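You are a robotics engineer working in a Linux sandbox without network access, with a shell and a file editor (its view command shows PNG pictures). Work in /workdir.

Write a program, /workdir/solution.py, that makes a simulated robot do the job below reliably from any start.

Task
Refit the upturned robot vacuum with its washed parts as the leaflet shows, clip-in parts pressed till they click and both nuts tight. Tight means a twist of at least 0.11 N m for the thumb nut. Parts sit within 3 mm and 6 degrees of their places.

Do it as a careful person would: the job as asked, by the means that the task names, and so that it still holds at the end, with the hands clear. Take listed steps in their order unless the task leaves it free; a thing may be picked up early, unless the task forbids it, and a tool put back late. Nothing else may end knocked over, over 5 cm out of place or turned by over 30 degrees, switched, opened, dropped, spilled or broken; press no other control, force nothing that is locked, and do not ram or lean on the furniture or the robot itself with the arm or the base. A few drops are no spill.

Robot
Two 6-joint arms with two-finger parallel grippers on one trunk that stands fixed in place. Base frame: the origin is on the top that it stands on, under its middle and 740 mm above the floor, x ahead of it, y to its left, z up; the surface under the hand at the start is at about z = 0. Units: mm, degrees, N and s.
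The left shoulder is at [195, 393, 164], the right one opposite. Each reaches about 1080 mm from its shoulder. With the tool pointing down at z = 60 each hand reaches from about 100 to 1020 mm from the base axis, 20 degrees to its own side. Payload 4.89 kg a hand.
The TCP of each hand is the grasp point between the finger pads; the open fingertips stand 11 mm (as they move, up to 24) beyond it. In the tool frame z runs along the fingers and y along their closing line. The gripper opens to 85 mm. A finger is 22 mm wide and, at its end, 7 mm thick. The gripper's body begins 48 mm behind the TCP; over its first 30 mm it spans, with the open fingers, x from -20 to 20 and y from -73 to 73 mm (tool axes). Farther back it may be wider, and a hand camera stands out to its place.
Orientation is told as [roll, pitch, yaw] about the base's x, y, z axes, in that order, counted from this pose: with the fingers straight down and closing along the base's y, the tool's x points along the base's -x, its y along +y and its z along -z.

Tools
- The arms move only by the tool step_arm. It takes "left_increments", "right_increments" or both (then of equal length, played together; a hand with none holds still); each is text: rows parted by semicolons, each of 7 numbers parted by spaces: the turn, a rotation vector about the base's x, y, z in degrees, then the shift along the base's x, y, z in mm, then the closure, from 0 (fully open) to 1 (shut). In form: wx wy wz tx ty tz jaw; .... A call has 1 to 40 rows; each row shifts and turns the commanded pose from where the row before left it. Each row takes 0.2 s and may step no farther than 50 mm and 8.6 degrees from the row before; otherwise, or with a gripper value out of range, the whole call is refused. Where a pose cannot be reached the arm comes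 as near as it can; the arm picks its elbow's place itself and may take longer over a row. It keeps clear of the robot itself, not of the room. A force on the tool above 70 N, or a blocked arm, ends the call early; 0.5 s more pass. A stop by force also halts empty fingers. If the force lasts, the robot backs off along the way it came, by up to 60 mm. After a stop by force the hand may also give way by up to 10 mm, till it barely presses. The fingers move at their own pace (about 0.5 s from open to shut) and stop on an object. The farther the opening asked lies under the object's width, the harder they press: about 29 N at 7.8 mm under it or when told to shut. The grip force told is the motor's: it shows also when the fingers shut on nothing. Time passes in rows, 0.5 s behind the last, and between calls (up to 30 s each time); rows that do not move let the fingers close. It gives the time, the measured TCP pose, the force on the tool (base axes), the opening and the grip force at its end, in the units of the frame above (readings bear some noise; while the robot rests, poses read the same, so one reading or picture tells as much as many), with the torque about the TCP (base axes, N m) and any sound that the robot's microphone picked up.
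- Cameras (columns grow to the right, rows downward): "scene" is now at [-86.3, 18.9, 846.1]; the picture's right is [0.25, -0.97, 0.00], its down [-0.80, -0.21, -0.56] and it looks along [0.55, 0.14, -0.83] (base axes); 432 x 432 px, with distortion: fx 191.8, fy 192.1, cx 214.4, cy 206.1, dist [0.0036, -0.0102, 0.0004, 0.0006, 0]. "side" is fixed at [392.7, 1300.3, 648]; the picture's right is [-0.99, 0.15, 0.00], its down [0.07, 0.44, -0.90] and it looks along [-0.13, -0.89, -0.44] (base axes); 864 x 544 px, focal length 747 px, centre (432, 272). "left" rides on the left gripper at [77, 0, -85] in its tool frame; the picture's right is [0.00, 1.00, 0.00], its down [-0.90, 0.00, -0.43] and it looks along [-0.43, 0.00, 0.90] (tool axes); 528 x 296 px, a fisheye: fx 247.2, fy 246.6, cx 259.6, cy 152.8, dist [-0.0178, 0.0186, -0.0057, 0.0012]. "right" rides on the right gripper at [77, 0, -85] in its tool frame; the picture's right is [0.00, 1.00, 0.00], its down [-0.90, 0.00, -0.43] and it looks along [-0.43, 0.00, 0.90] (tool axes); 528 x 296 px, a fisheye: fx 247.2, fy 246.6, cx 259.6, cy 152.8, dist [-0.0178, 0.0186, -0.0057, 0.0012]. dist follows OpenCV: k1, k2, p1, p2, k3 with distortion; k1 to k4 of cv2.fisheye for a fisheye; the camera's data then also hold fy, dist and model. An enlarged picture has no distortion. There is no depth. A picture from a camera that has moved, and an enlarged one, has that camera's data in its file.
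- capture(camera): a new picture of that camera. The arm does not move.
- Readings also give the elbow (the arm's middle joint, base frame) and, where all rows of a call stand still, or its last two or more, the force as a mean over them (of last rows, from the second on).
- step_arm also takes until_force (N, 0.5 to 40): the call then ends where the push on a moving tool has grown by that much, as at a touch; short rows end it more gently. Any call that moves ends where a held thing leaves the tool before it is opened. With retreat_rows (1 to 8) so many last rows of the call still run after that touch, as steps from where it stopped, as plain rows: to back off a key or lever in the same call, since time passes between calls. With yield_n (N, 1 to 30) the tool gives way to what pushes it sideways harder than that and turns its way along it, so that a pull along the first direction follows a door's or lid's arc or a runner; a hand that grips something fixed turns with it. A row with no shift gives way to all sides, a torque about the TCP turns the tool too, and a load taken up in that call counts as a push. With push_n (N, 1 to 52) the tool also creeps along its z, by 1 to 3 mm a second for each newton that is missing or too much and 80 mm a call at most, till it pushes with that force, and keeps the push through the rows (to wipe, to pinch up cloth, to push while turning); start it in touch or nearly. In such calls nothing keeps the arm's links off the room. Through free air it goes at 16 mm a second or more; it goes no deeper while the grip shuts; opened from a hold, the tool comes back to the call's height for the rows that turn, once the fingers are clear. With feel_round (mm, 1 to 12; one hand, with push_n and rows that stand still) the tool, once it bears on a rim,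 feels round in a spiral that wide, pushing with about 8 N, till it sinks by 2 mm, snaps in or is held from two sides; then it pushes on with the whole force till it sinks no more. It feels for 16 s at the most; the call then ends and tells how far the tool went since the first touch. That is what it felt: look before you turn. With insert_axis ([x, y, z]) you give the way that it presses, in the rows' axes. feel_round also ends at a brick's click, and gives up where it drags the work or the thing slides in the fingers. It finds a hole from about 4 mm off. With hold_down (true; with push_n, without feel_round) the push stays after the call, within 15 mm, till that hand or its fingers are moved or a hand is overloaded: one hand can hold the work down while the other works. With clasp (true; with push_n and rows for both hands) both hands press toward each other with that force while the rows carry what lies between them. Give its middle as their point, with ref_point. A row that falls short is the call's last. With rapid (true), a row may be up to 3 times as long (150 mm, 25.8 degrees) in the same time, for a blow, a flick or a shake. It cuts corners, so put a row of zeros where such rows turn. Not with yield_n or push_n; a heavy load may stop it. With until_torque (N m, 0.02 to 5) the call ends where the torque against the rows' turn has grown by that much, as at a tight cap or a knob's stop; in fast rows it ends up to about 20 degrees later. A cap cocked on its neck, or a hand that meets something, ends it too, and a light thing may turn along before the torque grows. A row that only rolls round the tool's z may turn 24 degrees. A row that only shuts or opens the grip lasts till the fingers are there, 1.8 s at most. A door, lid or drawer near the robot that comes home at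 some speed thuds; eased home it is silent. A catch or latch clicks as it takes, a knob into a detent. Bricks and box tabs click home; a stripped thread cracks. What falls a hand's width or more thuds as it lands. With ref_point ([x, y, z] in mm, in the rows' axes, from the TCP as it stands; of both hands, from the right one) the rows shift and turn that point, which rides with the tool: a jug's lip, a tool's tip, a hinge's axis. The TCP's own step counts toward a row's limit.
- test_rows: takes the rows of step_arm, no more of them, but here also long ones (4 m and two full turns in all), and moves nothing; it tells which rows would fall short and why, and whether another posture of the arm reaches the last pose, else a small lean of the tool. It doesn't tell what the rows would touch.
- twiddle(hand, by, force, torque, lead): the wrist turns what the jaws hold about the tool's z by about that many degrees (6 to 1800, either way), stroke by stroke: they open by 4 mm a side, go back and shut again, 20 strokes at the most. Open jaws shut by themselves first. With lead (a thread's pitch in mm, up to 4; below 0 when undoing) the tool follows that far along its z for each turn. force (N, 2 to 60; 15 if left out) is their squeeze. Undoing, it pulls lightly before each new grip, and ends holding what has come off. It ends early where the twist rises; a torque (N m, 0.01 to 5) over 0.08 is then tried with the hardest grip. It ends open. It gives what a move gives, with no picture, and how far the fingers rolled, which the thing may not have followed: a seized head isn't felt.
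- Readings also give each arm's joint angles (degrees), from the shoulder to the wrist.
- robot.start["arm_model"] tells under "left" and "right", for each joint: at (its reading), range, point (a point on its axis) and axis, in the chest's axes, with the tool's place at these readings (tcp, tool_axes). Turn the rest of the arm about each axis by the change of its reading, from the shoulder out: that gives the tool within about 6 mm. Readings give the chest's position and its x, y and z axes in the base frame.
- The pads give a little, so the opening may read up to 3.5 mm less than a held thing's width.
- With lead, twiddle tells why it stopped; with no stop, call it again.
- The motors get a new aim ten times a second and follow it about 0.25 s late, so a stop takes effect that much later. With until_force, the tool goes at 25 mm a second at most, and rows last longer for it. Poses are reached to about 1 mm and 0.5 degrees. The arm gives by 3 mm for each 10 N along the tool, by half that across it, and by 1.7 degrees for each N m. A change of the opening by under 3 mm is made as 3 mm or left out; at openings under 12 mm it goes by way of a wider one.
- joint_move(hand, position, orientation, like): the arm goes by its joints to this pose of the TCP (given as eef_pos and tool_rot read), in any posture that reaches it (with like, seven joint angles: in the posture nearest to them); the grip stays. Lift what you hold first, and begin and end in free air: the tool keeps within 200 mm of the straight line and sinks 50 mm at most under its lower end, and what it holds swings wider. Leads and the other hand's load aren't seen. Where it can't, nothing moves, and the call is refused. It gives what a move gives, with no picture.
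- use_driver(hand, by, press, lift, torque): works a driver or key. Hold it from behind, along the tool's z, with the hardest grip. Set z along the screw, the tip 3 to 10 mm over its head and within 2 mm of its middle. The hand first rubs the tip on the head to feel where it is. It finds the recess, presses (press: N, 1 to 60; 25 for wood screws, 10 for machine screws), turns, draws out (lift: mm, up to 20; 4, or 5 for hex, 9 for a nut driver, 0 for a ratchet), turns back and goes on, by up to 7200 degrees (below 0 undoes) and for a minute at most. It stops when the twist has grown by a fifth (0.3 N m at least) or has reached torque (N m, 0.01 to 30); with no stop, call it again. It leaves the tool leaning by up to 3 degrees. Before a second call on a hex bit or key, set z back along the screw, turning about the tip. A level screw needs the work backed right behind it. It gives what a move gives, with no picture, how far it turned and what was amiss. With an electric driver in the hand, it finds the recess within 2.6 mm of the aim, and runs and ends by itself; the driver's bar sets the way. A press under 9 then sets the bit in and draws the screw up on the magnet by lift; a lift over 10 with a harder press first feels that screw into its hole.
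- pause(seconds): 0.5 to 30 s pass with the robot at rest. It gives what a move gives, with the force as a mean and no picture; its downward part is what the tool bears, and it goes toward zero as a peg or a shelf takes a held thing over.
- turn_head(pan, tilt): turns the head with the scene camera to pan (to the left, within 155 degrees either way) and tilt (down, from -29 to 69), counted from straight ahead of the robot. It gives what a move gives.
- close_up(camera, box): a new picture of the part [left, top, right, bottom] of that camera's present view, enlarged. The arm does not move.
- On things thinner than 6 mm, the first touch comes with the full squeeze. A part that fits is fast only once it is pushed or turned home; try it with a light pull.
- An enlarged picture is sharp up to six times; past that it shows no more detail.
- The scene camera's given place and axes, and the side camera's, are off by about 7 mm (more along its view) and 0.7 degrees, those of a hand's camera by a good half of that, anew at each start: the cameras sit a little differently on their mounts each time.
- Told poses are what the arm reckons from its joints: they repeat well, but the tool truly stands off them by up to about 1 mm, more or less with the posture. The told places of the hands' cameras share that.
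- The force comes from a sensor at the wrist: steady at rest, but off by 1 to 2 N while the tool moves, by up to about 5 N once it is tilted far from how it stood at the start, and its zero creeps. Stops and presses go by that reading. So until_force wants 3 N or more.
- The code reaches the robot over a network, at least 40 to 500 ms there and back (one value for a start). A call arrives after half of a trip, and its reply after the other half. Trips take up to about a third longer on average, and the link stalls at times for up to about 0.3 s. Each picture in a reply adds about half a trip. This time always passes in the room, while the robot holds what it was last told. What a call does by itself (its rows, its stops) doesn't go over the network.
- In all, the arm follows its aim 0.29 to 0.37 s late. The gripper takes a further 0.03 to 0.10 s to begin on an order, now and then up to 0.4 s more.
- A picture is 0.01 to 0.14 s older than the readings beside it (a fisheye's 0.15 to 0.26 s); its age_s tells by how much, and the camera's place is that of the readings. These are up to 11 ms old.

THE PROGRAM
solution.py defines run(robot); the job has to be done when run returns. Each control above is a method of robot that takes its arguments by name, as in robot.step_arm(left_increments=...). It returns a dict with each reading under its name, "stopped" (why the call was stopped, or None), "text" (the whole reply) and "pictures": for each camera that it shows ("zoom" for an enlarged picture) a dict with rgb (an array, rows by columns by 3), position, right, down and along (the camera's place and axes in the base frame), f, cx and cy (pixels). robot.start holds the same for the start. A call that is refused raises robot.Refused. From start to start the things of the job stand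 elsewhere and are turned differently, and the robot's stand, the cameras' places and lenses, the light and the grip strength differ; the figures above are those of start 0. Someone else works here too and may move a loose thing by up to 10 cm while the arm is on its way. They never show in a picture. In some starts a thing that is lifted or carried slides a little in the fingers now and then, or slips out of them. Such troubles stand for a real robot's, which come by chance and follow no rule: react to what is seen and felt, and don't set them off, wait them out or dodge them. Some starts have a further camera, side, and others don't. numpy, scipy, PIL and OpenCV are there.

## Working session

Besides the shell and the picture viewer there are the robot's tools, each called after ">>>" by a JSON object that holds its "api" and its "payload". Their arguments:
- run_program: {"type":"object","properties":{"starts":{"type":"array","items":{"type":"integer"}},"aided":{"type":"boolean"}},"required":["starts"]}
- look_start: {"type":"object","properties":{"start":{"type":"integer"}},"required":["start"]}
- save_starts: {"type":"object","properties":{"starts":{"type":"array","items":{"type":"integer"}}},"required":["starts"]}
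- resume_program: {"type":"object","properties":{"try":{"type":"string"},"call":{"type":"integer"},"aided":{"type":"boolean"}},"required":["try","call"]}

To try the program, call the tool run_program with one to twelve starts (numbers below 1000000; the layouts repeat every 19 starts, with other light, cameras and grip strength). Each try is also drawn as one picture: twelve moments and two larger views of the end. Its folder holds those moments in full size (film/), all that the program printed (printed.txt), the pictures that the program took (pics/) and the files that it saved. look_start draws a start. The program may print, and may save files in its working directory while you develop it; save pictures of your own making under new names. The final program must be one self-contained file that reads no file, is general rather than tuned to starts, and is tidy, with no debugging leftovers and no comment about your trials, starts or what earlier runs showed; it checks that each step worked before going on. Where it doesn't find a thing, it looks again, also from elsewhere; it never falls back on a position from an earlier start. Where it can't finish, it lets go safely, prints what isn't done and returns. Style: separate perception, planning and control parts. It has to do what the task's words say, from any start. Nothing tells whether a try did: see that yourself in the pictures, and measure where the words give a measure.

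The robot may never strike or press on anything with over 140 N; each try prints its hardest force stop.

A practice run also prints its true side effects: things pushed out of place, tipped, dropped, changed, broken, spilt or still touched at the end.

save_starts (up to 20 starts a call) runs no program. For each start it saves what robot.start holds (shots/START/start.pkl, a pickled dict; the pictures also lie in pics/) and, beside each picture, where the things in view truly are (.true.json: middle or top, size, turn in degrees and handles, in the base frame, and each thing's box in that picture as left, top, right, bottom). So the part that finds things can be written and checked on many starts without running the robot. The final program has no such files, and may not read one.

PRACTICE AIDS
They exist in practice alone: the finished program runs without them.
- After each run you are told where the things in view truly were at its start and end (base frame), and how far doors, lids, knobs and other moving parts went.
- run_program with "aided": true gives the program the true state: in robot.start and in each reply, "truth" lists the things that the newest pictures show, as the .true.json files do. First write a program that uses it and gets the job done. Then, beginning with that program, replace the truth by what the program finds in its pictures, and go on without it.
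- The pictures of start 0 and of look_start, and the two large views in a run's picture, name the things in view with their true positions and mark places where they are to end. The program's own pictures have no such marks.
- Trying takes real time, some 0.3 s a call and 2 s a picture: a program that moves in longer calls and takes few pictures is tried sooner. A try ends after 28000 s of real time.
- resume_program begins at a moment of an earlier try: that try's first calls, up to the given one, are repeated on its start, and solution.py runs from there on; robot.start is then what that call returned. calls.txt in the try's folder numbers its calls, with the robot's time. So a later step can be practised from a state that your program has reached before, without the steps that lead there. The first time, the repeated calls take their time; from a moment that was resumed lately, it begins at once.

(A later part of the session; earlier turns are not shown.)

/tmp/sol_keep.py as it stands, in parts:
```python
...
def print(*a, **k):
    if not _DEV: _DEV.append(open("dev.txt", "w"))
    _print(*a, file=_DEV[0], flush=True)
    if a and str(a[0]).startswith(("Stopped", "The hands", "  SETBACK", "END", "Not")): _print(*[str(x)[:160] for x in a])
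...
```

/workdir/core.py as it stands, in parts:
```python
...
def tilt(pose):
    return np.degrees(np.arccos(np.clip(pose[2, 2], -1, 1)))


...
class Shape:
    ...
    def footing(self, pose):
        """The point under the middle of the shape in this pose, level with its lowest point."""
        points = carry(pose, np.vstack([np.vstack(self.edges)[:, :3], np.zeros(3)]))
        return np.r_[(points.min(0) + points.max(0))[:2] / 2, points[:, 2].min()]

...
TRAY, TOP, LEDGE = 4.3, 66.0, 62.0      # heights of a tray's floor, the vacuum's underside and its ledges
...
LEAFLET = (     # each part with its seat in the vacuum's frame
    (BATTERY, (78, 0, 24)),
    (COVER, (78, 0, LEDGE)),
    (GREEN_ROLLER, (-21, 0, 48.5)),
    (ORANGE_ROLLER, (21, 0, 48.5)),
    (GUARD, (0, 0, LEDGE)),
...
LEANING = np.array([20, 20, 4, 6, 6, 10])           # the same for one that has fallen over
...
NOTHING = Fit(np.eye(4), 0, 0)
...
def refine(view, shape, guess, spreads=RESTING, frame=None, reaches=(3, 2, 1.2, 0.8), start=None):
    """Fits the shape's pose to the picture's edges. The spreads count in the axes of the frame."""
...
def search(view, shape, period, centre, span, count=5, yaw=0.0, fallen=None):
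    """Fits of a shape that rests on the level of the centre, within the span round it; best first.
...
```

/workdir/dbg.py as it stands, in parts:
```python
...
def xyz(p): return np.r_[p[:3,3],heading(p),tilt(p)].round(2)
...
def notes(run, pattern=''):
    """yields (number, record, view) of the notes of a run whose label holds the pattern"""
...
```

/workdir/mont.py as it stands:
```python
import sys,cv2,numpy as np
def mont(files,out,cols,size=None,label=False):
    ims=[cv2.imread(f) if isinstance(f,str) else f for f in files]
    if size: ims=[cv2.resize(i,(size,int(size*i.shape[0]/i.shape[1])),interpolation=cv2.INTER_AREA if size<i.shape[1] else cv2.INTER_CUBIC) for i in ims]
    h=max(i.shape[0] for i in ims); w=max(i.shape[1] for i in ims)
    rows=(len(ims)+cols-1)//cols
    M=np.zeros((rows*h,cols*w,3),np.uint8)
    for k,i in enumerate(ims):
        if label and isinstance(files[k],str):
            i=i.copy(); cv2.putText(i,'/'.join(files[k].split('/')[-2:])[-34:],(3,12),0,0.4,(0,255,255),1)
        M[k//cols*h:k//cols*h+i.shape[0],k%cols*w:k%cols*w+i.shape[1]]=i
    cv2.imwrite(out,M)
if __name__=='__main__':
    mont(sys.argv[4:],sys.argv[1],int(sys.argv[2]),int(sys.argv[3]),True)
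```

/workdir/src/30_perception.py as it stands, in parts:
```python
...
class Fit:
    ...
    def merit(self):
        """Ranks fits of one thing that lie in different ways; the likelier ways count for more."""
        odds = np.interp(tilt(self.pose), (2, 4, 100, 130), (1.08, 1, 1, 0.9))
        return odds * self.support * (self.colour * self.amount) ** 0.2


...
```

View /workdir/m.png

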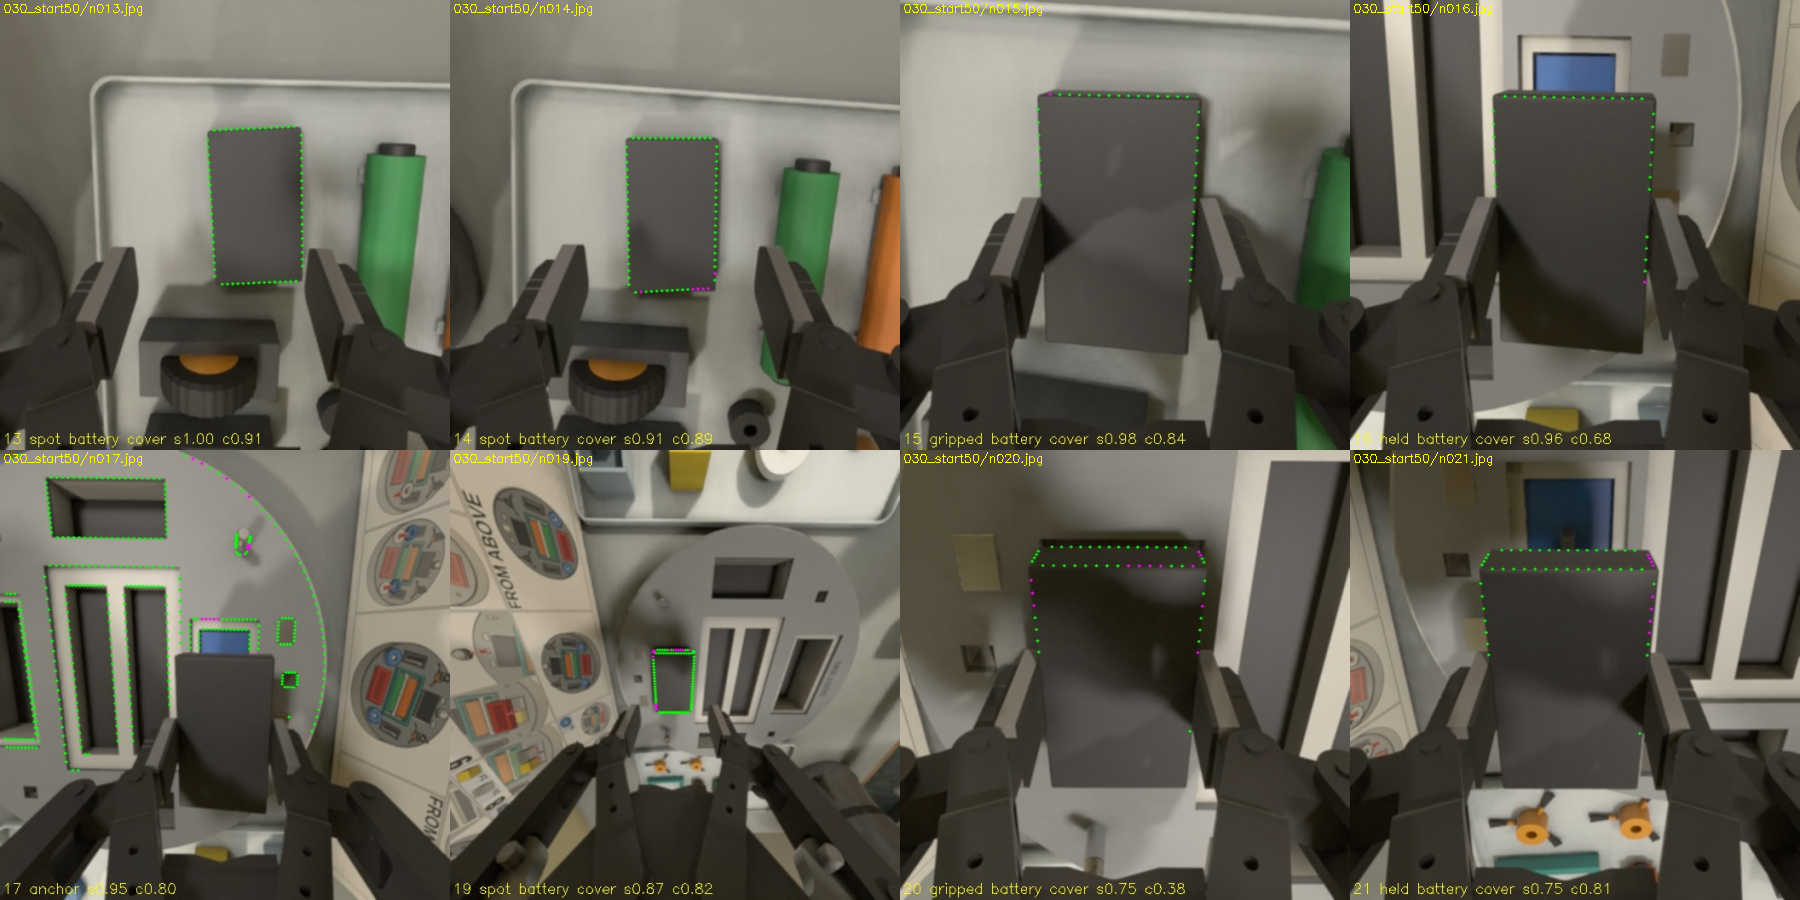

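```bash
cd /workdir && cat > t_lean.py <<'E'
from dbg import *
K={k.name:k for k,_ in LEAFLET}
for run in sorted(glob.glob('runs/02[1-9]_start*')+glob.glob('runs/03*_start*')):
    if run.endswith('029_start40') or not os.path.exists(run+'/calls.txt'): continue
    for n,r,v in notes(run,'^spot '):
        p=r['pose']
        if not 4<tilt(p)<35: continue
        k=K[r['label'][5:]]; c=k.shape.footing(p); c[2]=TRAY if c[2]<20 else c[2]
        f=refine(v,k.shape,p,LEANING,reaches=(0.8,))
        ups=[u for u in search(v,k.shape,k.period,c,25)]
        u=max(ups,key=lambda u:u.merit,default=NOTHING)
        print(run[5:],n,k.name,xyz(p),'foot %.1f'%k.shape.footing(p)[2],'s%.2f m%.2f | up'%(f.support,f.merit),xyz(u.pose),'s%.2f m%.2f ratio %.2f'%(u.support,u.merit,f.merit/max(u.merit,.01)))
E
python3 t_lean.py
```

```text
Traceback (most recent call last):
  File "/workdir/t_lean.py", line 5, in <module>
    for n,r,v in notes(run,'^spot '):
                 ~~~~~^^^^^^^^^^^^^^
  File "/workdir/dbg.py", line 27, in notes
    k=zooms.index(r['pic'])
ValueError: 5 is not in list
```

```bash
cd /workdir && sed -i "s/        k=zooms.index(r\['pic'\])/        if r['pic'] not in zooms: continue\n        k=zooms.index(r['pic'])/" dbg.py && sed -i "s#runs/02\[1-9\]_start\*#runs/02[089]_start*#" t_lean.py && python3 t_lean.py
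```

```text
028_start1 82 castor [233.08 384.66   5.67 108.71  28.67] foot 5.7 s0.75 m1.35 | up [230.63 394.78   4.26   0.     0.  ] s0.60 m1.09 ratio 1.24
028_start1 93 castor [ 328.29  316.75    2.7  -179.75   29.81] foot 2.7 s0.78 m1.36 | up [316.9  303.32   4.48  -0.     0.01] s0.49 m0.87 ratio 1.56
028_start1 101 mop disc [ 440.05 -115.46   -2.73  151.54   13.08] foot -2.7 s0.88 m1.94 | up [ 436.11 -110.58    4.34   -0.      0.  ] s0.47 m0.95 ratio 2.05
028_start1 104 mop disc [ 441.04 -114.55   -2.35  173.76   13.73] foot -2.3 s0.82 m1.76 | up [449.77 -97.36   4.18   0.     0.  ] s0.44 m0.75 ratio 2.35
028_start1 106 mop disc [ 431.49 -115.98   -1.84   31.21   17.14] foot -1.8 s0.86 m1.90 | up [ 438.01 -113.34    4.14    0.      0.  ] s0.49 m1.01 ratio 1.89
028_start1 127 mop disc [ 505.21 -107.79    9.65  -58.16   34.71] foot 9.0 s0.77 m1.58 | up [ 512.25 -121.06    4.43   -0.      0.01] s0.35 m0.68 ratio 2.31
028_start12 69 castor [ 383.43 -223.96    3.31  138.52   32.56] foot 3.3 s0.86 m1.31 | up [ 372.24 -216.6     4.32   -0.      0.  ] s0.65 m1.06 ratio 1.23
028_start3 77 mop disc [ 325.22 -293.26   -2.62  128.09   16.24] foot -2.6 s0.88 m1.90 | up [ 322.85 -289.82    4.18    0.      0.  ] s0.37 m0.72 ratio 2.62
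028_start3 100 mop disc [ 328.36 -304.4    -2.94   74.61   15.74] foot -2.9 s0.86 m1.90 | up [ 330.8  -301.53    4.07   -0.      0.02] s0.36 m0.72 ratio 2.63
028_start7 62 mop disc [ 279.85 -255.41   -2.61    0.03   17.78] foot -2.6 s0.81 m1.84 | up [ 282.09 -257.26    4.39   -0.      0.02] s0.61 m1.34 ratio 1.37
029_start39 14 battery cover [246.98 482.8    5.16   2.94  10.36] foot 1.4 s0.93 m1.98 | up [249.68 483.31   4.58   3.09   0.04] s0.73 m1.66 ratio 1.19
030_start50 14 battery cover [242.44 486.52   2.33   7.98   7.79] foot -1.3 s0.89 m1.91 | up [244.42 487.78   4.86   8.17   0.05] s0.83 m1.93 ratio 0.99
```

```bash
cd /workdir && sed -i 's/(2, 4, 100, 130), (1.08, 1, 1, 0.9))/(2, 4, 100, 130), (1.18, 1, 1, 0.9))/' src/30_perception.py && python3 build.py dev.py hooks.py run1.py && grep -n "1.18" solution.py
```

```text
479:        odds = np.interp(tilt(self.pose), (2, 4, 100, 130), (1.18, 1, 1, 0.9))
```

>>> {"api": "run_program", "payload": {"starts": [61,62,63,64,65,66,67,68,69,75,77,88]}}

```text
start 61: the program ran to its end; ended at 1530 s after 554 calls; force stops 0; side effects: none; picture: runs/031_start61/film.png
truly, at the start (base frame, mm): robot vacuum middle [310.0, 50.0, 46.0], turned -90.0 degrees; battery pack middle [238.0, 435.0, 28.0], turned -90.0 degrees; orange roller middle [355.0, 400.0, 18.0], turned -90.0 degrees; green roller middle [300.0, 400.0, 18.0], turned -90.0 degrees; side brush middle [453.0, 275.0, 11.0], turned -90.0 degrees; side brush middle [368.0, 275.0, 11.0], turned -90.0 degrees; dust cup middle [441.0, -213.0, 31.0], turned -87.0 degrees; foam filter middle [359.0, -192.0, 29.0], turned -87.0 degrees; pleated filter middle [364.0, -277.0, 29.0], turned -87.0 degrees; mop pad middle [185.0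, -243.0, 10.0], turned -87.0 degrees; mop pad middle [190.0, -333.0, 10.0], turned -87.0 degrees; battery cover middle [180.0, 430.0, 12.0], turned -90.0 degrees; drive module middle [205.0, 340.0, 30.0], turned -90.0 degrees; drive module middle [205.0, 274.0, 30.0], turned -90.0 degrees; castor middle [275.0, -283.0, 24.0], turned -87.0 degrees; roller guard middle [438.0, 400.0, 11.0], turned -90.0 degrees
truly, at the end (base frame, mm): robot vacuum middle [309.0, 50.0, 46.0], turned -90.0 degrees; battery pack middle [388.0, 50.0, 48.0], turned -90.0 degrees; orange roller middle [332.0, 50.0, 63.0], turned 90.0 degrees; green roller middle [287.0, 50.0, 63.0], turned -90.0 degrees; side brush middle [405.0, -40.0, 73.0], turned -91.0 degrees; side brush middle [406.0, 138.0, 73.0], turned -90.0 degrees; dust cup middle [216.0, 50.0, 51.0], turned -90.0 degrees; foam filter middle [215.0, 76.0, 53.0], turned -90.0 degrees; pleated filter middle [216.0, 24.0, 53.0], turned 90.0 degrees; mop pad middle [231.0, 147.0, 81.0], turned 12.0 degrees; mop pad middle [230.0, -47.0, 81.0], turned 48.0 degrees; battery cover middle [387.0, 49.0, 70.0], turned 90.0 degrees; drive module middle [309.0, -62.0, 66.0], turned -90.0 degrees; drive module middle [310.0, 162.0, 66.0], turned -90.0 degrees; castor middle [436.0, 49.0, 70.0], turned -86.0 degrees; roller guard middle [309.0, 50.0, 69.0], turned -91.0 degrees
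END fitted 20 t=1526

start 62: the program ran to its end; ended at 3117 s after 571 calls; force stops 0; side effects: none; picture: runs/031_start62/film.png
truly, at the start (base frame, mm): robot vacuum middle [360.0, 100.0, 46.0], turned -90.0 degrees; battery pack middle [263.0, 495.0, 28.0], turned -91.0 degrees; orange roller middle [379.0, 457.0, 18.0], turned -91.0 degrees; green roller middle [324.0, 458.0, 18.0], turned -91.0 degrees; side brush middle [474.0, 330.0, 11.0], turned -91.0 degrees; side brush middle [389.0, 332.0, 11.0], turned -91.0 degrees; dust cup middle [494.0, -152.0, 31.0], turned -88.0 degrees; foam filter middle [413.0, -130.0, 29.0], turned -88.0 degrees; pleated filter middle [416.0, -215.0, 29.0], turned -88.0 degrees; mop pad middle [237.0, -177.0, 10.0], turned -88.0 degrees; mop pad middle [241.0, -267.0, 10.0], turned -88.0 degrees; battery cover middle [205.0, 491.0, 12.0], turned -91.0 degrees; drive module middle [228.0, 401.0, 30.0], turned -91.0 degrees; drive module middle [226.0, 335.0, 30.0], turned -91.0 degrees; castor middle [326.0, -219.0, 24.0], turned -88.0 degrees; roller guard middle [462.0, 455.0, 11.0], turned -91.0 degrees
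truly, at the end (base frame, mm): robot vacuum middle [362.0, 101.0, 46.0], turned -91.0 degrees; battery pack middle [440.0, 98.0, 48.0], turned -91.0 degrees; orange roller middle [382.0, 101.0, 63.0], turned -91.0 degrees; green roller middle [342.0, 102.0, 63.0], turned -91.0 degrees; side brush middle [447.0, 192.0, 73.0], turned 50.0 degrees; side brush middle [457.0, 10.0, 73.0], turned -91.0 degrees; dust cup middle [268.0, 103.0, 51.0], turned -92.0 degrees; foam filter middle [269.0, 129.0, 53.0], turned -91.0 degrees; pleated filter middle [268.0, 77.0, 53.0], turned -91.0 degrees; mop pad middle [237.0, -177.0, 10.0], turned -88.0 degrees; mop pad middle [241.0, -267.0, 10.0], turned -88.0 degrees; battery cover middle [440.0, 99.0, 70.0], turned -91.0 degrees; drive module middle [359.0, -11.0, 66.0], turned -91.0 degrees; drive module middle [364.0, 213.0, 66.0], turned -91.0 degrees; castor middle [489.0, 98.0, 70.0], turned -89.0 degrees; roller guard middle [362.0, 101.0, 69.0], turned -91.0 degrees
  SETBACK in line_up #392: the thumb nut slipped out of the fingers
  SETBACK in line_up #411: the thumb nut slipped out of the fingers
  SETBACK in tighten #476: the thumb nut is not tight
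  SETBACK in tighten #494: the thumb nut is not tight
  SETBACK in tighten #513: the thumb nut is not tight
  SETBACK in tighten #531: the thumb nut is not tight
  SETBACK in tighten #549: the thumb nut is not tight
  SETBACK in tighten #567: the thumb nut is not tight
Stopped because the thumb nut is not tight. Not fitted: thumb nut, mop disc, mop disc, mop pad, mop pad.
END fitted 15 t=3112

start 63: the program ran to its end; ended at 1400 s after 565 calls; force stops 0; side effects: none; picture: runs/031_start63/film.png
truly, at the start (base frame, mm): robot vacuum middle [360.0, 0.0, 46.0], turned -90.0 degrees; battery pack middle [276.0, 403.0, 28.0], turned -94.0 degrees; orange roller middle [391.0, 360.0, 18.0], turned -94.0 degrees; green roller middle [336.0, 364.0, 18.0], turned -94.0 degrees; side brush middle [480.0, 229.0, 11.0], turned -94.0 degrees; side brush middle [395.0, 235.0, 11.0], turned -94.0 degrees; dust cup middle [483.0, -260.0, 31.0], turned -91.0 degrees; foam filter middle [403.0, -234.0, 29.0], turned -91.0 degrees; pleated filter middle [402.0, -319.0, 29.0], turned -91.0 degrees; mop pad middle [225.0, -271.0, 10.0], turned -91.0 degrees; mop pad middle [224.0, -361.0, 10.0], turned -91.0 degrees; battery cover middle [218.0, 402.0, 12.0], turned -94.0 degrees; drive module middle [237.0, 311.0, 30.0], turned -94.0 degrees; drive module middle [233.0, 245.0, 30.0], turned -94.0 degrees; castor middle [312.0, -317.0, 24.0], turned -91.0 degrees; roller guard middle [474.0, 355.0, 11.0], turned -94.0 degrees
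truly, at the end (base frame, mm): robot vacuum middle [360.0, -1.0, 46.0], turned -90.0 degrees; battery pack middle [438.0, -1.0, 48.0], turned 90.0 degrees; orange roller middle [381.0, 0.0, 63.0], turned -91.0 degrees; green roller middle [339.0, 0.0, 63.0], turned -90.0 degrees; side brush middle [456.0, -91.0, 73.0], turned -91.0 degrees; side brush middle [457.0, 87.0, 73.0], turned -90.0 degrees; dust cup middle [265.0, 0.0, 51.0], turned -91.0 degrees; foam filter middle [267.0, 25.0, 53.0], turned -90.0 degrees; pleated filter middle [265.0, -25.0, 53.0], turned 89.0 degrees; mop pad middle [280.0, -97.0, 81.0], turned -1.0 degrees; mop pad middle [282.0, 97.0, 81.0], turned -12.0 degrees; battery cover middle [438.0, -1.0, 70.0], turned 89.0 degrees; drive module middle [361.0, 111.0, 66.0], turned -90.0 degrees; drive module middle [359.0, -113.0, 66.0], turned -90.0 degrees; castor middle [487.0, -2.0, 70.0], turned -92.0 degrees; roller guard middle [360.0, -1.0, 69.0], turned -90.0 degrees
  SETBACK in feel #34: the battery pack slipped out of the fingers
  SETBACK in line_up #523: the mop pad slipped out of the fingers
END fitted 20 t=1396

start 64: the program ran to its end; ended at 1354 s after 518 calls; force stops 0; side effects: none; picture: runs/031_start64/film.png
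truly, at the start (base frame, mm): robot vacuum middle [360.0, 100.0, 46.0], turned -90.0 degrees; battery pack middle [288.0, 485.0, 28.0], turned -90.0 degrees; orange roller middle [405.0, 450.0, 18.0], turned -90.0 degrees; green roller middle [350.0, 450.0, 18.0], turned -90.0 degrees; side brush middle [503.0, 325.0, 11.0], turned -90.0 degrees; side brush middle [418.0, 325.0, 11.0], turned -90.0 degrees; dust cup middle [498.0, -168.0, 31.0], turned -90.0 degrees; foam filter middle [418.0, -144.0, 29.0], turned -90.0 degrees; pleated filter middle [418.0, -229.0, 29.0], turned -90.0 degrees; mop pad middle [241.0, -185.0, 10.0], turned -90.0 degrees; mop pad middle [242.0, -275.0, 10.0], turned -90.0 degrees; battery cover middle [230.0, 480.0, 12.0], turned -90.0 degrees; drive module middle [255.0, 390.0, 30.0], turned -90.0 degrees; drive module middle [255.0, 324.0, 30.0], turned -90.0 degrees; castor middle [328.0, -229.0, 24.0], turned -90.0 degrees; roller guard middle [488.0, 450.0, 11.0], turned -90.0 degrees
truly, at the end (base frame, mm): robot vacuum middle [360.0, 100.0, 46.0], turned -90.0 degrees; battery pack middle [438.0, 99.0, 48.0], turned -90.0 degrees; orange roller middle [381.0, 100.0, 63.0], turned -90.0 degrees; green roller middle [338.0, 99.0, 63.0], turned -90.0 degrees; side brush middle [456.0, 11.0, 73.0], turned -90.0 degrees; side brush middle [457.0, 189.0, 73.0], turned -90.0 degrees; dust cup middle [265.0, 101.0, 51.0], turned -90.0 degrees; foam filter middle [266.0, 126.0, 53.0], turned -90.0 degrees; pleated filter middle [265.0, 74.0, 53.0], turned 90.0 degrees; mop pad middle [280.0, 2.0, 81.0], turned 0.0 degrees; mop pad middle [281.0, 197.0, 81.0], turned 0.0 degrees; battery cover middle [438.0, 99.0, 70.0],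 turned 89.0 degrees; drive module middle [359.0, -12.0, 66.0], turned -90.0 degrees; drive module middle [360.0, 212.0, 66.0], turned -90.0 degrees; castor middle [487.0, 99.0, 70.0], turned -90.0 degrees; roller guard middle [360.0, 100.0, 69.0], turned -90.0 degrees
  SETBACK in line_up #194: the drive module slipped out of the fingers
END fitted 20 t=1350

start 65: the program ran to its end; ended at 1279 s after 519 calls; force stops 0; side effects: none; picture: runs/031_start65/film.png
truly, at the start (base frame, mm): robot vacuum middle [360.0, 0.0, 46.0], turned -90.0 degrees; battery pack middle [276.0, 403.0, 28.0], turned -94.0 degrees; orange roller middle [391.0, 359.0, 18.0], turned -94.0 degrees; green roller middle [336.0, 363.0, 18.0], turned -94.0 degrees; side brush middle [479.0, 227.0, 11.0], turned -94.0 degrees; side brush middle [394.0, 234.0, 11.0], turned -94.0 degrees; dust cup middle [484.0, -258.0, 31.0], turned -89.0 degrees; foam filter middle [403.0, -235.0, 29.0], turned -89.0 degrees; pleated filter middle [405.0, -320.0, 29.0], turned -89.0 degrees; mop pad middle [227.0, -280.0, 10.0], turned -89.0 degrees; mop pad middle [229.0, -370.0, 10.0], turned -89.0 degrees; battery cover middle [218.0, 402.0, 12.0], turned -94.0 degrees; drive module middle [237.0, 310.0, 30.0], turned -94.0 degrees; drive module middle [232.0, 244.0, 30.0], turned -94.0 degrees; castor middle [315.0, -322.0, 24.0], turned -89.0 degrees; roller guard middle [473.0, 353.0, 11.0], turned -94.0 degrees
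truly, at the end (base frame, mm): robot vacuum middle [359.0, 0.0, 46.0], turned -90.0 degrees; battery pack middle [437.0, 0.0, 48.0], turned 90.0 degrees; orange roller middle [380.0, 0.0, 63.0], turned -90.0 degrees; green roller middle [338.0, 1.0, 63.0], turned -90.0 degrees; side brush middle [456.0, -90.0, 73.0], turned -90.0 degrees; side brush middle [457.0, 88.0, 73.0], turned -90.0 degrees; dust cup middle [266.0, 0.0, 51.0], turned -90.0 degrees; foam filter middle [266.0, 26.0, 53.0], turned -90.0 degrees; pleated filter middle [265.0, -26.0, 53.0], turned -90.0 degrees; mop pad middle [280.0, -97.0, 81.0], turned 2.0 degrees; mop pad middle [280.0, 97.0, 81.0], turned 32.0 degrees; battery cover middle [437.0, -1.0, 70.0], turned -90.0 degrees; drive module middle [359.0, -112.0, 66.0], turned -90.0 degrees; drive module middle [360.0, 112.0, 66.0], turned -90.0 degrees; castor middle [486.0, -1.0, 70.0], turned -89.0 degrees; roller guard middle [359.0, 0.0, 69.0], turned -90.0 degrees
END fitted 20 t=1274

start 66: the program ran to its end; ended at 1290 s after 525 calls; force stops 0; side effects: none; picture: runs/031_start66/film.png
truly, at the start (base frame, mm): robot vacuum middle [360.0, 0.0, 46.0], turned -90.0 degrees; battery pack middle [265.0, 411.0, 28.0], turned -92.0 degrees; orange roller middle [381.0, 372.0, 18.0], turned -92.0 degrees; green roller middle [326.0, 373.0, 18.0], turned -92.0 degrees; side brush middle [474.0, 243.0, 11.0], turned -92.0 degrees; side brush middle [389.0, 246.0, 11.0], turned -92.0 degrees; dust cup middle [484.0, -287.0, 31.0], turned -95.0 degrees; foam filter middle [407.0, -255.0, 29.0], turned -95.0 degrees; pleated filter middle [400.0, -340.0, 29.0], turned -95.0 degrees; mop pad middle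 [227.0, -281.0, 10.0], turned -95.0 degrees; mop pad middle [220.0, -371.0, 10.0], turned -95.0 degrees; battery cover middle [207.0, 408.0, 12.0], turned -92.0 degrees; drive module middle [229.0, 317.0, 30.0], turned -92.0 degrees; drive module middle [227.0, 251.0, 30.0], turned -92.0 degrees; castor middle [310.0, -333.0, 24.0], turned -95.0 degrees; roller guard middle [464.0, 369.0, 11.0], turned -92.0 degrees
truly, at the end (base frame, mm): robot vacuum middle [360.0, 0.0, 46.0], turned -90.0 degrees; battery pack middle [438.0, -1.0, 48.0], turned -90.0 degrees; orange roller middle [380.0, 1.0, 63.0], turned -90.0 degrees; green roller middle [338.0, 1.0, 63.0], turned -90.0 degrees; side brush middle [456.0, -89.0, 73.0], turned -90.0 degrees; side brush middle [457.0, 89.0, 73.0], turned -90.0 degrees; dust cup middle [266.0, 1.0, 51.0], turned -90.0 degrees; foam filter middle [266.0, 26.0, 53.0], turned 90.0 degrees; pleated filter middle [266.0, -25.0, 53.0], turned 90.0 degrees; mop pad middle [280.0, -97.0, 81.0], turned -5.0 degrees; mop pad middle [281.0, 97.0, 81.0], turned 25.0 degrees; battery cover middle [438.0, 0.0, 70.0], turned 90.0 degrees; drive module middle [359.0, -112.0, 66.0], turned -90.0 degrees; drive module middle [360.0, 112.0, 66.0], turned -90.0 degrees; castor middle [487.0, -1.0, 70.0], turned -96.0 degrees; roller guard middle [360.0, 0.0, 69.0], turned -90.0 degrees
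END fitted 20 t=1286

start 67: the program ran to its end; ended at 1355 s after 495 calls; force stops 0; side effects: none; picture: runs/031_start67/film.png
truly, at the start (base frame, mm): robot vacuum middle [334.0, 1.0, 46.0], turned -89.0 degrees; battery pack middle [282.0, 389.0, 28.0], turned -89.0 degrees; orange roller middle [399.0, 356.0, 18.0], turned -89.0 degrees; green roller middle [344.0, 355.0, 18.0], turned -89.0 degrees; side brush middle [499.0, 232.0, 11.0], turned -89.0 degrees; side brush middle [414.0, 231.0, 11.0], turned -89.0 degrees; dust cup middle [505.0, -250.0, 31.0], turned -90.0 degrees; foam filter middle [425.0, -225.0, 29.0], turned -90.0 degrees; pleated filter middle [425.0, -310.0, 29.0], turned -90.0 degrees; mop pad middle [248.0, -265.0, 10.0], turned -90.0 degrees; mop pad middle [248.0, -355.0, 10.0], turned -90.0 degrees; battery cover middle [224.0, 383.0, 12.0], turned -89.0 degrees; drive module middle [250.0, 293.0, 30.0], turned -89.0 degrees; drive module middle [252.0, 227.0, 30.0], turned -89.0 degrees; castor middle [335.0, -310.0, 24.0], turned -90.0 degrees; roller guard middle [482.0, 357.0, 11.0], turned -89.0 degrees
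truly, at the end (base frame, mm): robot vacuum middle [333.0, 1.0, 46.0], turned -89.0 degrees; battery pack middle [411.0, 2.0, 48.0], turned -89.0 degrees; orange roller middle [353.0, 2.0, 63.0], turned -89.0 degrees; green roller middle [313.0, 1.0, 63.0], turned -89.0 degrees; side brush middle [429.0, 91.0, 73.0], turned -89.0 degrees; side brush middle [431.0, -87.0, 73.0], turned -89.0 degrees; dust cup middle [240.0, 0.0, 51.0], turned -89.0 degrees; foam filter middle [239.0, 26.0, 53.0], turned -89.0 degrees; pleated filter middle [240.0, -26.0, 53.0], turned 91.0 degrees; mop pad middle [255.0, -97.0, 81.0], turned -179.0 degrees; mop pad middle [254.0, 97.0, 81.0], turned -179.0 degrees; battery cover middle [411.0, 2.0, 70.0], turned -89.0 degrees; drive module middle [332.0, 113.0, 66.0], turned -89.0 degrees; drive module middle [335.0, -111.0, 66.0], turned -89.0 degrees; castor middle [460.0, 2.0, 70.0], turned -89.0 degrees; roller guard middle [333.0, 1.0, 69.0], turned -89.0 degrees
END fitted 20 t=1350

start 68: the program ran to its end; ended at 1318 s after 543 calls; force stops 0; side effects: none; picture: runs/031_start68/film.png
truly, at the start (base frame, mm): robot vacuum middle [360.0, 150.0, 46.0], turned -90.0 degrees; battery pack middle [262.0, 536.0, 28.0], turned -91.0 degrees; orange roller middle [378.0, 500.0, 18.0], turned -91.0 degrees; green roller middle [323.0, 500.0, 18.0], turned -91.0 degrees; side brush middle [474.0, 373.0, 11.0], turned -91.0 degrees; side brush middle [389.0, 374.0, 11.0], turned -91.0 degrees; dust cup middle [476.0, -101.0, 31.0], turned -86.0 degrees; foam filter middle [395.0, -81.0, 29.0], turned -86.0 degrees; pleated filter middle [400.0, -166.0, 29.0], turned -86.0 degrees; mop pad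 middle [221.0, -133.0, 10.0], turned -86.0 degrees; mop pad middle [227.0, -223.0, 10.0], turned -86.0 degrees; battery cover middle [204.0, 532.0, 12.0], turned -91.0 degrees; drive module middle [228.0, 441.0, 30.0], turned -91.0 degrees; drive module middle [227.0, 375.0, 30.0], turned -91.0 degrees; castor middle [311.0, -172.0, 24.0], turned -86.0 degrees; roller guard middle [461.0, 498.0, 11.0], turned -91.0 degrees
truly, at the end (base frame, mm): robot vacuum middle [360.0, 150.0, 46.0], turned -90.0 degrees; battery pack middle [437.0, 150.0, 48.0], turned -90.0 degrees; orange roller middle [382.0, 150.0, 63.0], turned 90.0 degrees; green roller middle [340.0, 149.0, 63.0], turned 90.0 degrees; side brush middle [456.0, 60.0, 73.0], turned -91.0 degrees; side brush middle [457.0, 238.0, 73.0], turned -91.0 degrees; dust cup middle [266.0, 151.0, 51.0], turned -90.0 degrees; foam filter middle [266.0, 176.0, 53.0], turned -90.0 degrees; pleated filter middle [267.0, 125.0, 53.0], turned -90.0 degrees; mop pad middle [280.0, 53.0, 81.0], turned 4.0 degrees; mop pad middle [281.0, 247.0, 81.0], turned 14.0 degrees; battery cover middle [438.0, 149.0, 70.0], turned -90.0 degrees; drive module middle [360.0, 262.0, 66.0], turned -90.0 degrees; drive module middle [359.0, 38.0, 66.0], turned -90.0 degrees; castor middle [487.0, 149.0, 70.0], turned -80.0 degrees; roller guard middle [360.0, 150.0, 69.0], turned -90.0 degrees
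  SETBACK in secure #345: the side brush is not in its seat
END fitted 20 t=1314

start 69: the program ran to its end; ended at 1340 s after 554 calls; force stops 0; side effects: none; picture: runs/031_start69/film.png
truly, at the start (base frame, mm): robot vacuum middle [360.0, 100.0, 46.0], turned -90.0 degrees; battery pack middle [253.0, 495.0, 28.0], turned -85.0 degrees; orange roller middle [373.0, 470.0, 18.0], turned -85.0 degrees; green roller middle [318.0, 465.0, 18.0], turned -85.0 degrees; side brush middle [480.0, 353.0, 11.0], turned -85.0 degrees; side brush middle [395.0, 346.0, 11.0], turned -85.0 degrees; dust cup middle [505.0, -150.0, 31.0], turned -90.0 degrees; foam filter middle [425.0, -125.0, 29.0], turned -90.0 degrees; pleated filter middle [425.0, -210.0, 29.0], turned -90.0 degrees; mop pad middle [248.0, -165.0, 10.0], turned -90.0 degrees; mop pad middle [248.0, -255.0, 10.0], turned -90.0 degrees; battery cover middle [196.0, 486.0, 12.0], turned -85.0 degrees; drive module middle [228.0, 398.0, 30.0], turned -85.0 degrees; drive module middle [233.0, 332.0, 30.0], turned -85.0 degrees; castor middle [335.0, -210.0, 24.0], turned -90.0 degrees; roller guard middle [455.0, 476.0, 11.0], turned -85.0 degrees
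truly, at the end (base frame, mm): robot vacuum middle [360.0, 100.0, 46.0], turned -90.0 degrees; battery pack middle [438.0, 99.0, 48.0], turned 89.0 degrees; orange roller middle [380.0, 100.0, 63.0], turned -90.0 degrees; green roller middle [339.0, 101.0, 63.0], turned -90.0 degrees; side brush middle [456.0, 188.0, 73.0], turned -90.0 degrees; side brush middle [456.0, 10.0, 73.0], turned -91.0 degrees; dust cup middle [265.0, 100.0, 51.0], turned -90.0 degrees; foam filter middle [267.0, 126.0, 53.0], turned 90.0 degrees; pleated filter middle [266.0, 74.0, 53.0], turned -91.0 degrees; mop pad middle [280.0, 2.0, 81.0], turned 0.0 degrees; mop pad middle [282.0, 197.0, 81.0], turned 0.0 degrees; battery cover middle [438.0, 99.0, 70.0], turned 89.0 degrees; drive module middle [359.0, -12.0, 66.0], turned -90.0 degrees; drive module middle [360.0, 212.0, 66.0], turned -90.0 degrees; castor middle [487.0, 99.0, 70.0], turned -90.0 degrees; roller guard middle [360.0, 100.0, 69.0], turned -90.0 degrees
END fitted 20 t=1337

start 75: the program ran to its end; ended at 1602 s after 631 calls; force stops 0; side effects: none; picture: runs/031_start75/film.png
truly, at the start (base frame, mm): robot vacuum middle [306.0, 150.0, 46.0], turned -90.0 degrees; battery pack middle [238.0, 535.0, 28.0], turned -90.0 degrees; orange roller middle [355.0, 500.0, 18.0], turned -90.0 degrees; green roller middle [300.0, 500.0, 18.0], turned -90.0 degrees; side brush middle [453.0, 375.0, 11.0], turned -90.0 degrees; side brush middle [368.0, 375.0, 11.0], turned -90.0 degrees; dust cup middle [446.0, -129.0, 31.0], turned -92.0 degrees; foam filter middle [367.0, -102.0, 29.0], turned -92.0 degrees; pleated filter middle [365.0, -187.0, 29.0], turned -92.0 degrees; mop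 pad middle [189.0, -137.0, 10.0], turned -92.0 degrees; mop pad middle [186.0, -227.0, 10.0], turned -92.0 degrees; battery cover middle [180.0, 530.0, 12.0], turned -90.0 degrees; drive module middle [205.0, 440.0, 30.0], turned -90.0 degrees; drive module middle [205.0, 374.0, 30.0], turned -90.0 degrees; castor middle [275.0, -184.0, 24.0], turned -92.0 degrees; roller guard middle [438.0, 500.0, 11.0], turned -90.0 degrees
truly, at the end (base frame, mm): robot vacuum middle [305.0, 149.0, 46.0], turned -91.0 degrees; battery pack middle [383.0, 149.0, 48.0], turned 89.0 degrees; orange roller middle [326.0, 148.0, 63.0], turned -91.0 degrees; green roller middle [284.0, 149.0, 63.0], turned 89.0 degrees; side brush middle [401.0, 59.0, 73.0], turned -91.0 degrees; side brush middle [402.0, 238.0, 73.0], turned -91.0 degrees; dust cup middle [211.0, 151.0, 51.0], turned -91.0 degrees; foam filter middle [211.0, 176.0, 53.0], turned -90.0 degrees; pleated filter middle [210.0, 125.0, 53.0], turned -91.0 degrees; mop pad middle [225.0, 53.0, 81.0], turned -2.0 degrees; mop pad middle [228.0, 247.0, 81.0], turned -2.0 degrees; battery cover middle [383.0, 148.0, 70.0], turned 89.0 degrees; drive module middle [306.0, 261.0, 66.0], turned -91.0 degrees; drive module middle [304.0, 37.0, 66.0], turned -91.0 degrees; castor middle [432.0, 148.0, 70.0], turned -93.0 degrees; roller guard middle [305.0, 149.0, 69.0], turned -91.0 degrees
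  SETBACK in take #472: no hand reaches the thumb nut
  SETBACK in take #505: no hand reaches the thumb nut
END fitted 20 t=1598

start 77: the program ran to its end; ended at 1426 s after 594 calls; force stops 0; side effects: none; picture: runs/031_start77/film.png
truly, at the start (base frame, mm): robot vacuum middle [360.0, 100.0, 46.0], turned -90.0 degrees; battery pack middle [262.0, 489.0, 28.0], turned -87.0 degrees; orange roller middle [381.0, 460.0, 18.0], turned -87.0 degrees; green roller middle [326.0, 457.0, 18.0], turned -87.0 degrees; side brush middle [484.0, 339.0, 11.0], turned -87.0 degrees; side brush middle [399.0, 335.0, 11.0], turned -87.0 degrees; dust cup middle [503.0, -156.0, 31.0], turned -90.0 degrees; foam filter middle [423.0, -132.0, 29.0], turned -90.0 degrees; pleated filter middle [424.0, -217.0, 29.0], turned -90.0 degrees; mop pad middle [246.0, -173.0, 10.0], turned -90.0 degrees; mop pad middle [247.0, -263.0, 10.0], turned -90.0 degrees; battery cover middle [205.0, 482.0, 12.0], turned -87.0 degrees; drive module middle [234.0, 393.0, 30.0], turned -87.0 degrees; drive module middle [237.0, 327.0, 30.0], turned -87.0 degrees; castor middle [334.0, -217.0, 24.0], turned -90.0 degrees; roller guard middle [464.0, 463.0, 11.0], turned -87.0 degrees
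truly, at the end (base frame, mm): robot vacuum middle [359.0, 100.0, 46.0], turned -90.0 degrees; battery pack middle [438.0, 100.0, 48.0], turned 90.0 degrees; orange roller middle [381.0, 101.0, 63.0], turned 90.0 degrees; green roller middle [337.0, 101.0, 63.0], turned 90.0 degrees; side brush middle [456.0, 189.0, 73.0], turned -90.0 degrees; side brush middle [455.0, 11.0, 73.0], turned -90.0 degrees; dust cup middle [266.0, 101.0, 51.0], turned -90.0 degrees; foam filter middle [265.0, 128.0, 53.0], turned 90.0 degrees; pleated filter middle [265.0, 76.0, 53.0], turned 89.0 degrees; mop pad middle [280.0, 4.0, 81.0], turned 0.0 degrees; mop pad middle [281.0, 197.0, 81.0], turned 0.0 degrees; battery cover middle [437.0, 99.0, 70.0], turned 90.0 degrees; drive module middle [359.0, -12.0, 66.0], turned -90.0 degrees; drive module middle [360.0, 212.0, 66.0], turned -90.0 degrees; castor middle [486.0, 99.0, 70.0], turned -90.0 degrees; roller guard middle [359.0, 100.0, 69.0], turned -90.0 degrees
  SETBACK in secure #108: the battery cover does not click
END fitted 20 t=1423

start 88: the program ran to its end; ended at 1542 s after 549 calls; force stops 0; side effects: none; picture: runs/031_start88/film.png
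truly, at the start (base frame, mm): robot vacuum middle [360.0, 100.0, 46.0], turned -90.0 degrees; battery pack middle [253.0, 495.0, 28.0], turned -85.0 degrees; orange roller middle [373.0, 470.0, 18.0], turned -85.0 degrees; green roller middle [318.0, 465.0, 18.0], turned -85.0 degrees; side brush middle [480.0, 353.0, 11.0], turned -85.0 degrees; side brush middle [395.0, 346.0, 11.0], turned -85.0 degrees; dust cup middle [505.0, -150.0, 31.0], turned -90.0 degrees; foam filter middle [425.0, -125.0, 29.0], turned -90.0 degrees; pleated filter middle [425.0, -210.0, 29.0], turned -90.0 degrees; mop pad middle [248.0, -165.0, 10.0], turned -90.0 degrees; mop pad middle [248.0, -255.0, 10.0], turned -90.0 degrees; battery cover middle [196.0, 486.0, 12.0], turned -85.0 degrees; drive module middle [228.0, 398.0, 30.0], turned -85.0 degrees; drive module middle [233.0, 332.0, 30.0], turned -85.0 degrees; castor middle [335.0, -210.0, 24.0], turned -90.0 degrees; roller guard middle [455.0, 476.0, 11.0], turned -85.0 degrees
truly, at the end (base frame, mm): robot vacuum middle [360.0, 100.0, 46.0], turned -90.0 degrees; battery pack middle [437.0, 99.0, 48.0], turned 90.0 degrees; orange roller middle [382.0, 100.0, 63.0], turned -90.0 degrees; green roller middle [339.0, 100.0, 63.0], turned -90.0 degrees; side brush middle [457.0, 188.0, 73.0], turned -90.0 degrees; side brush middle [456.0, 9.0, 73.0], turned -91.0 degrees; dust cup middle [266.0, 100.0, 51.0], turned -90.0 degrees; foam filter middle [266.0, 127.0, 53.0], turned 89.0 degrees; pleated filter middle [266.0, 75.0, 53.0], turned 90.0 degrees; mop pad middle [280.0, 3.0, 81.0], turned 0.0 degrees; mop pad middle [281.0, 197.0, 81.0], turned 0.0 degrees; battery cover middle [438.0, 99.0, 70.0], turned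 90.0 degrees; drive module middle [360.0, 212.0, 66.0], turned -90.0 degrees; drive module middle [359.0, -12.0, 66.0], turned -90.0 degrees; castor middle [487.0, 99.0, 70.0], turned -90.0 degrees; roller guard middle [360.0, 100.0, 69.0], turned -90.0 degrees
END fitted 20 t=1538
```

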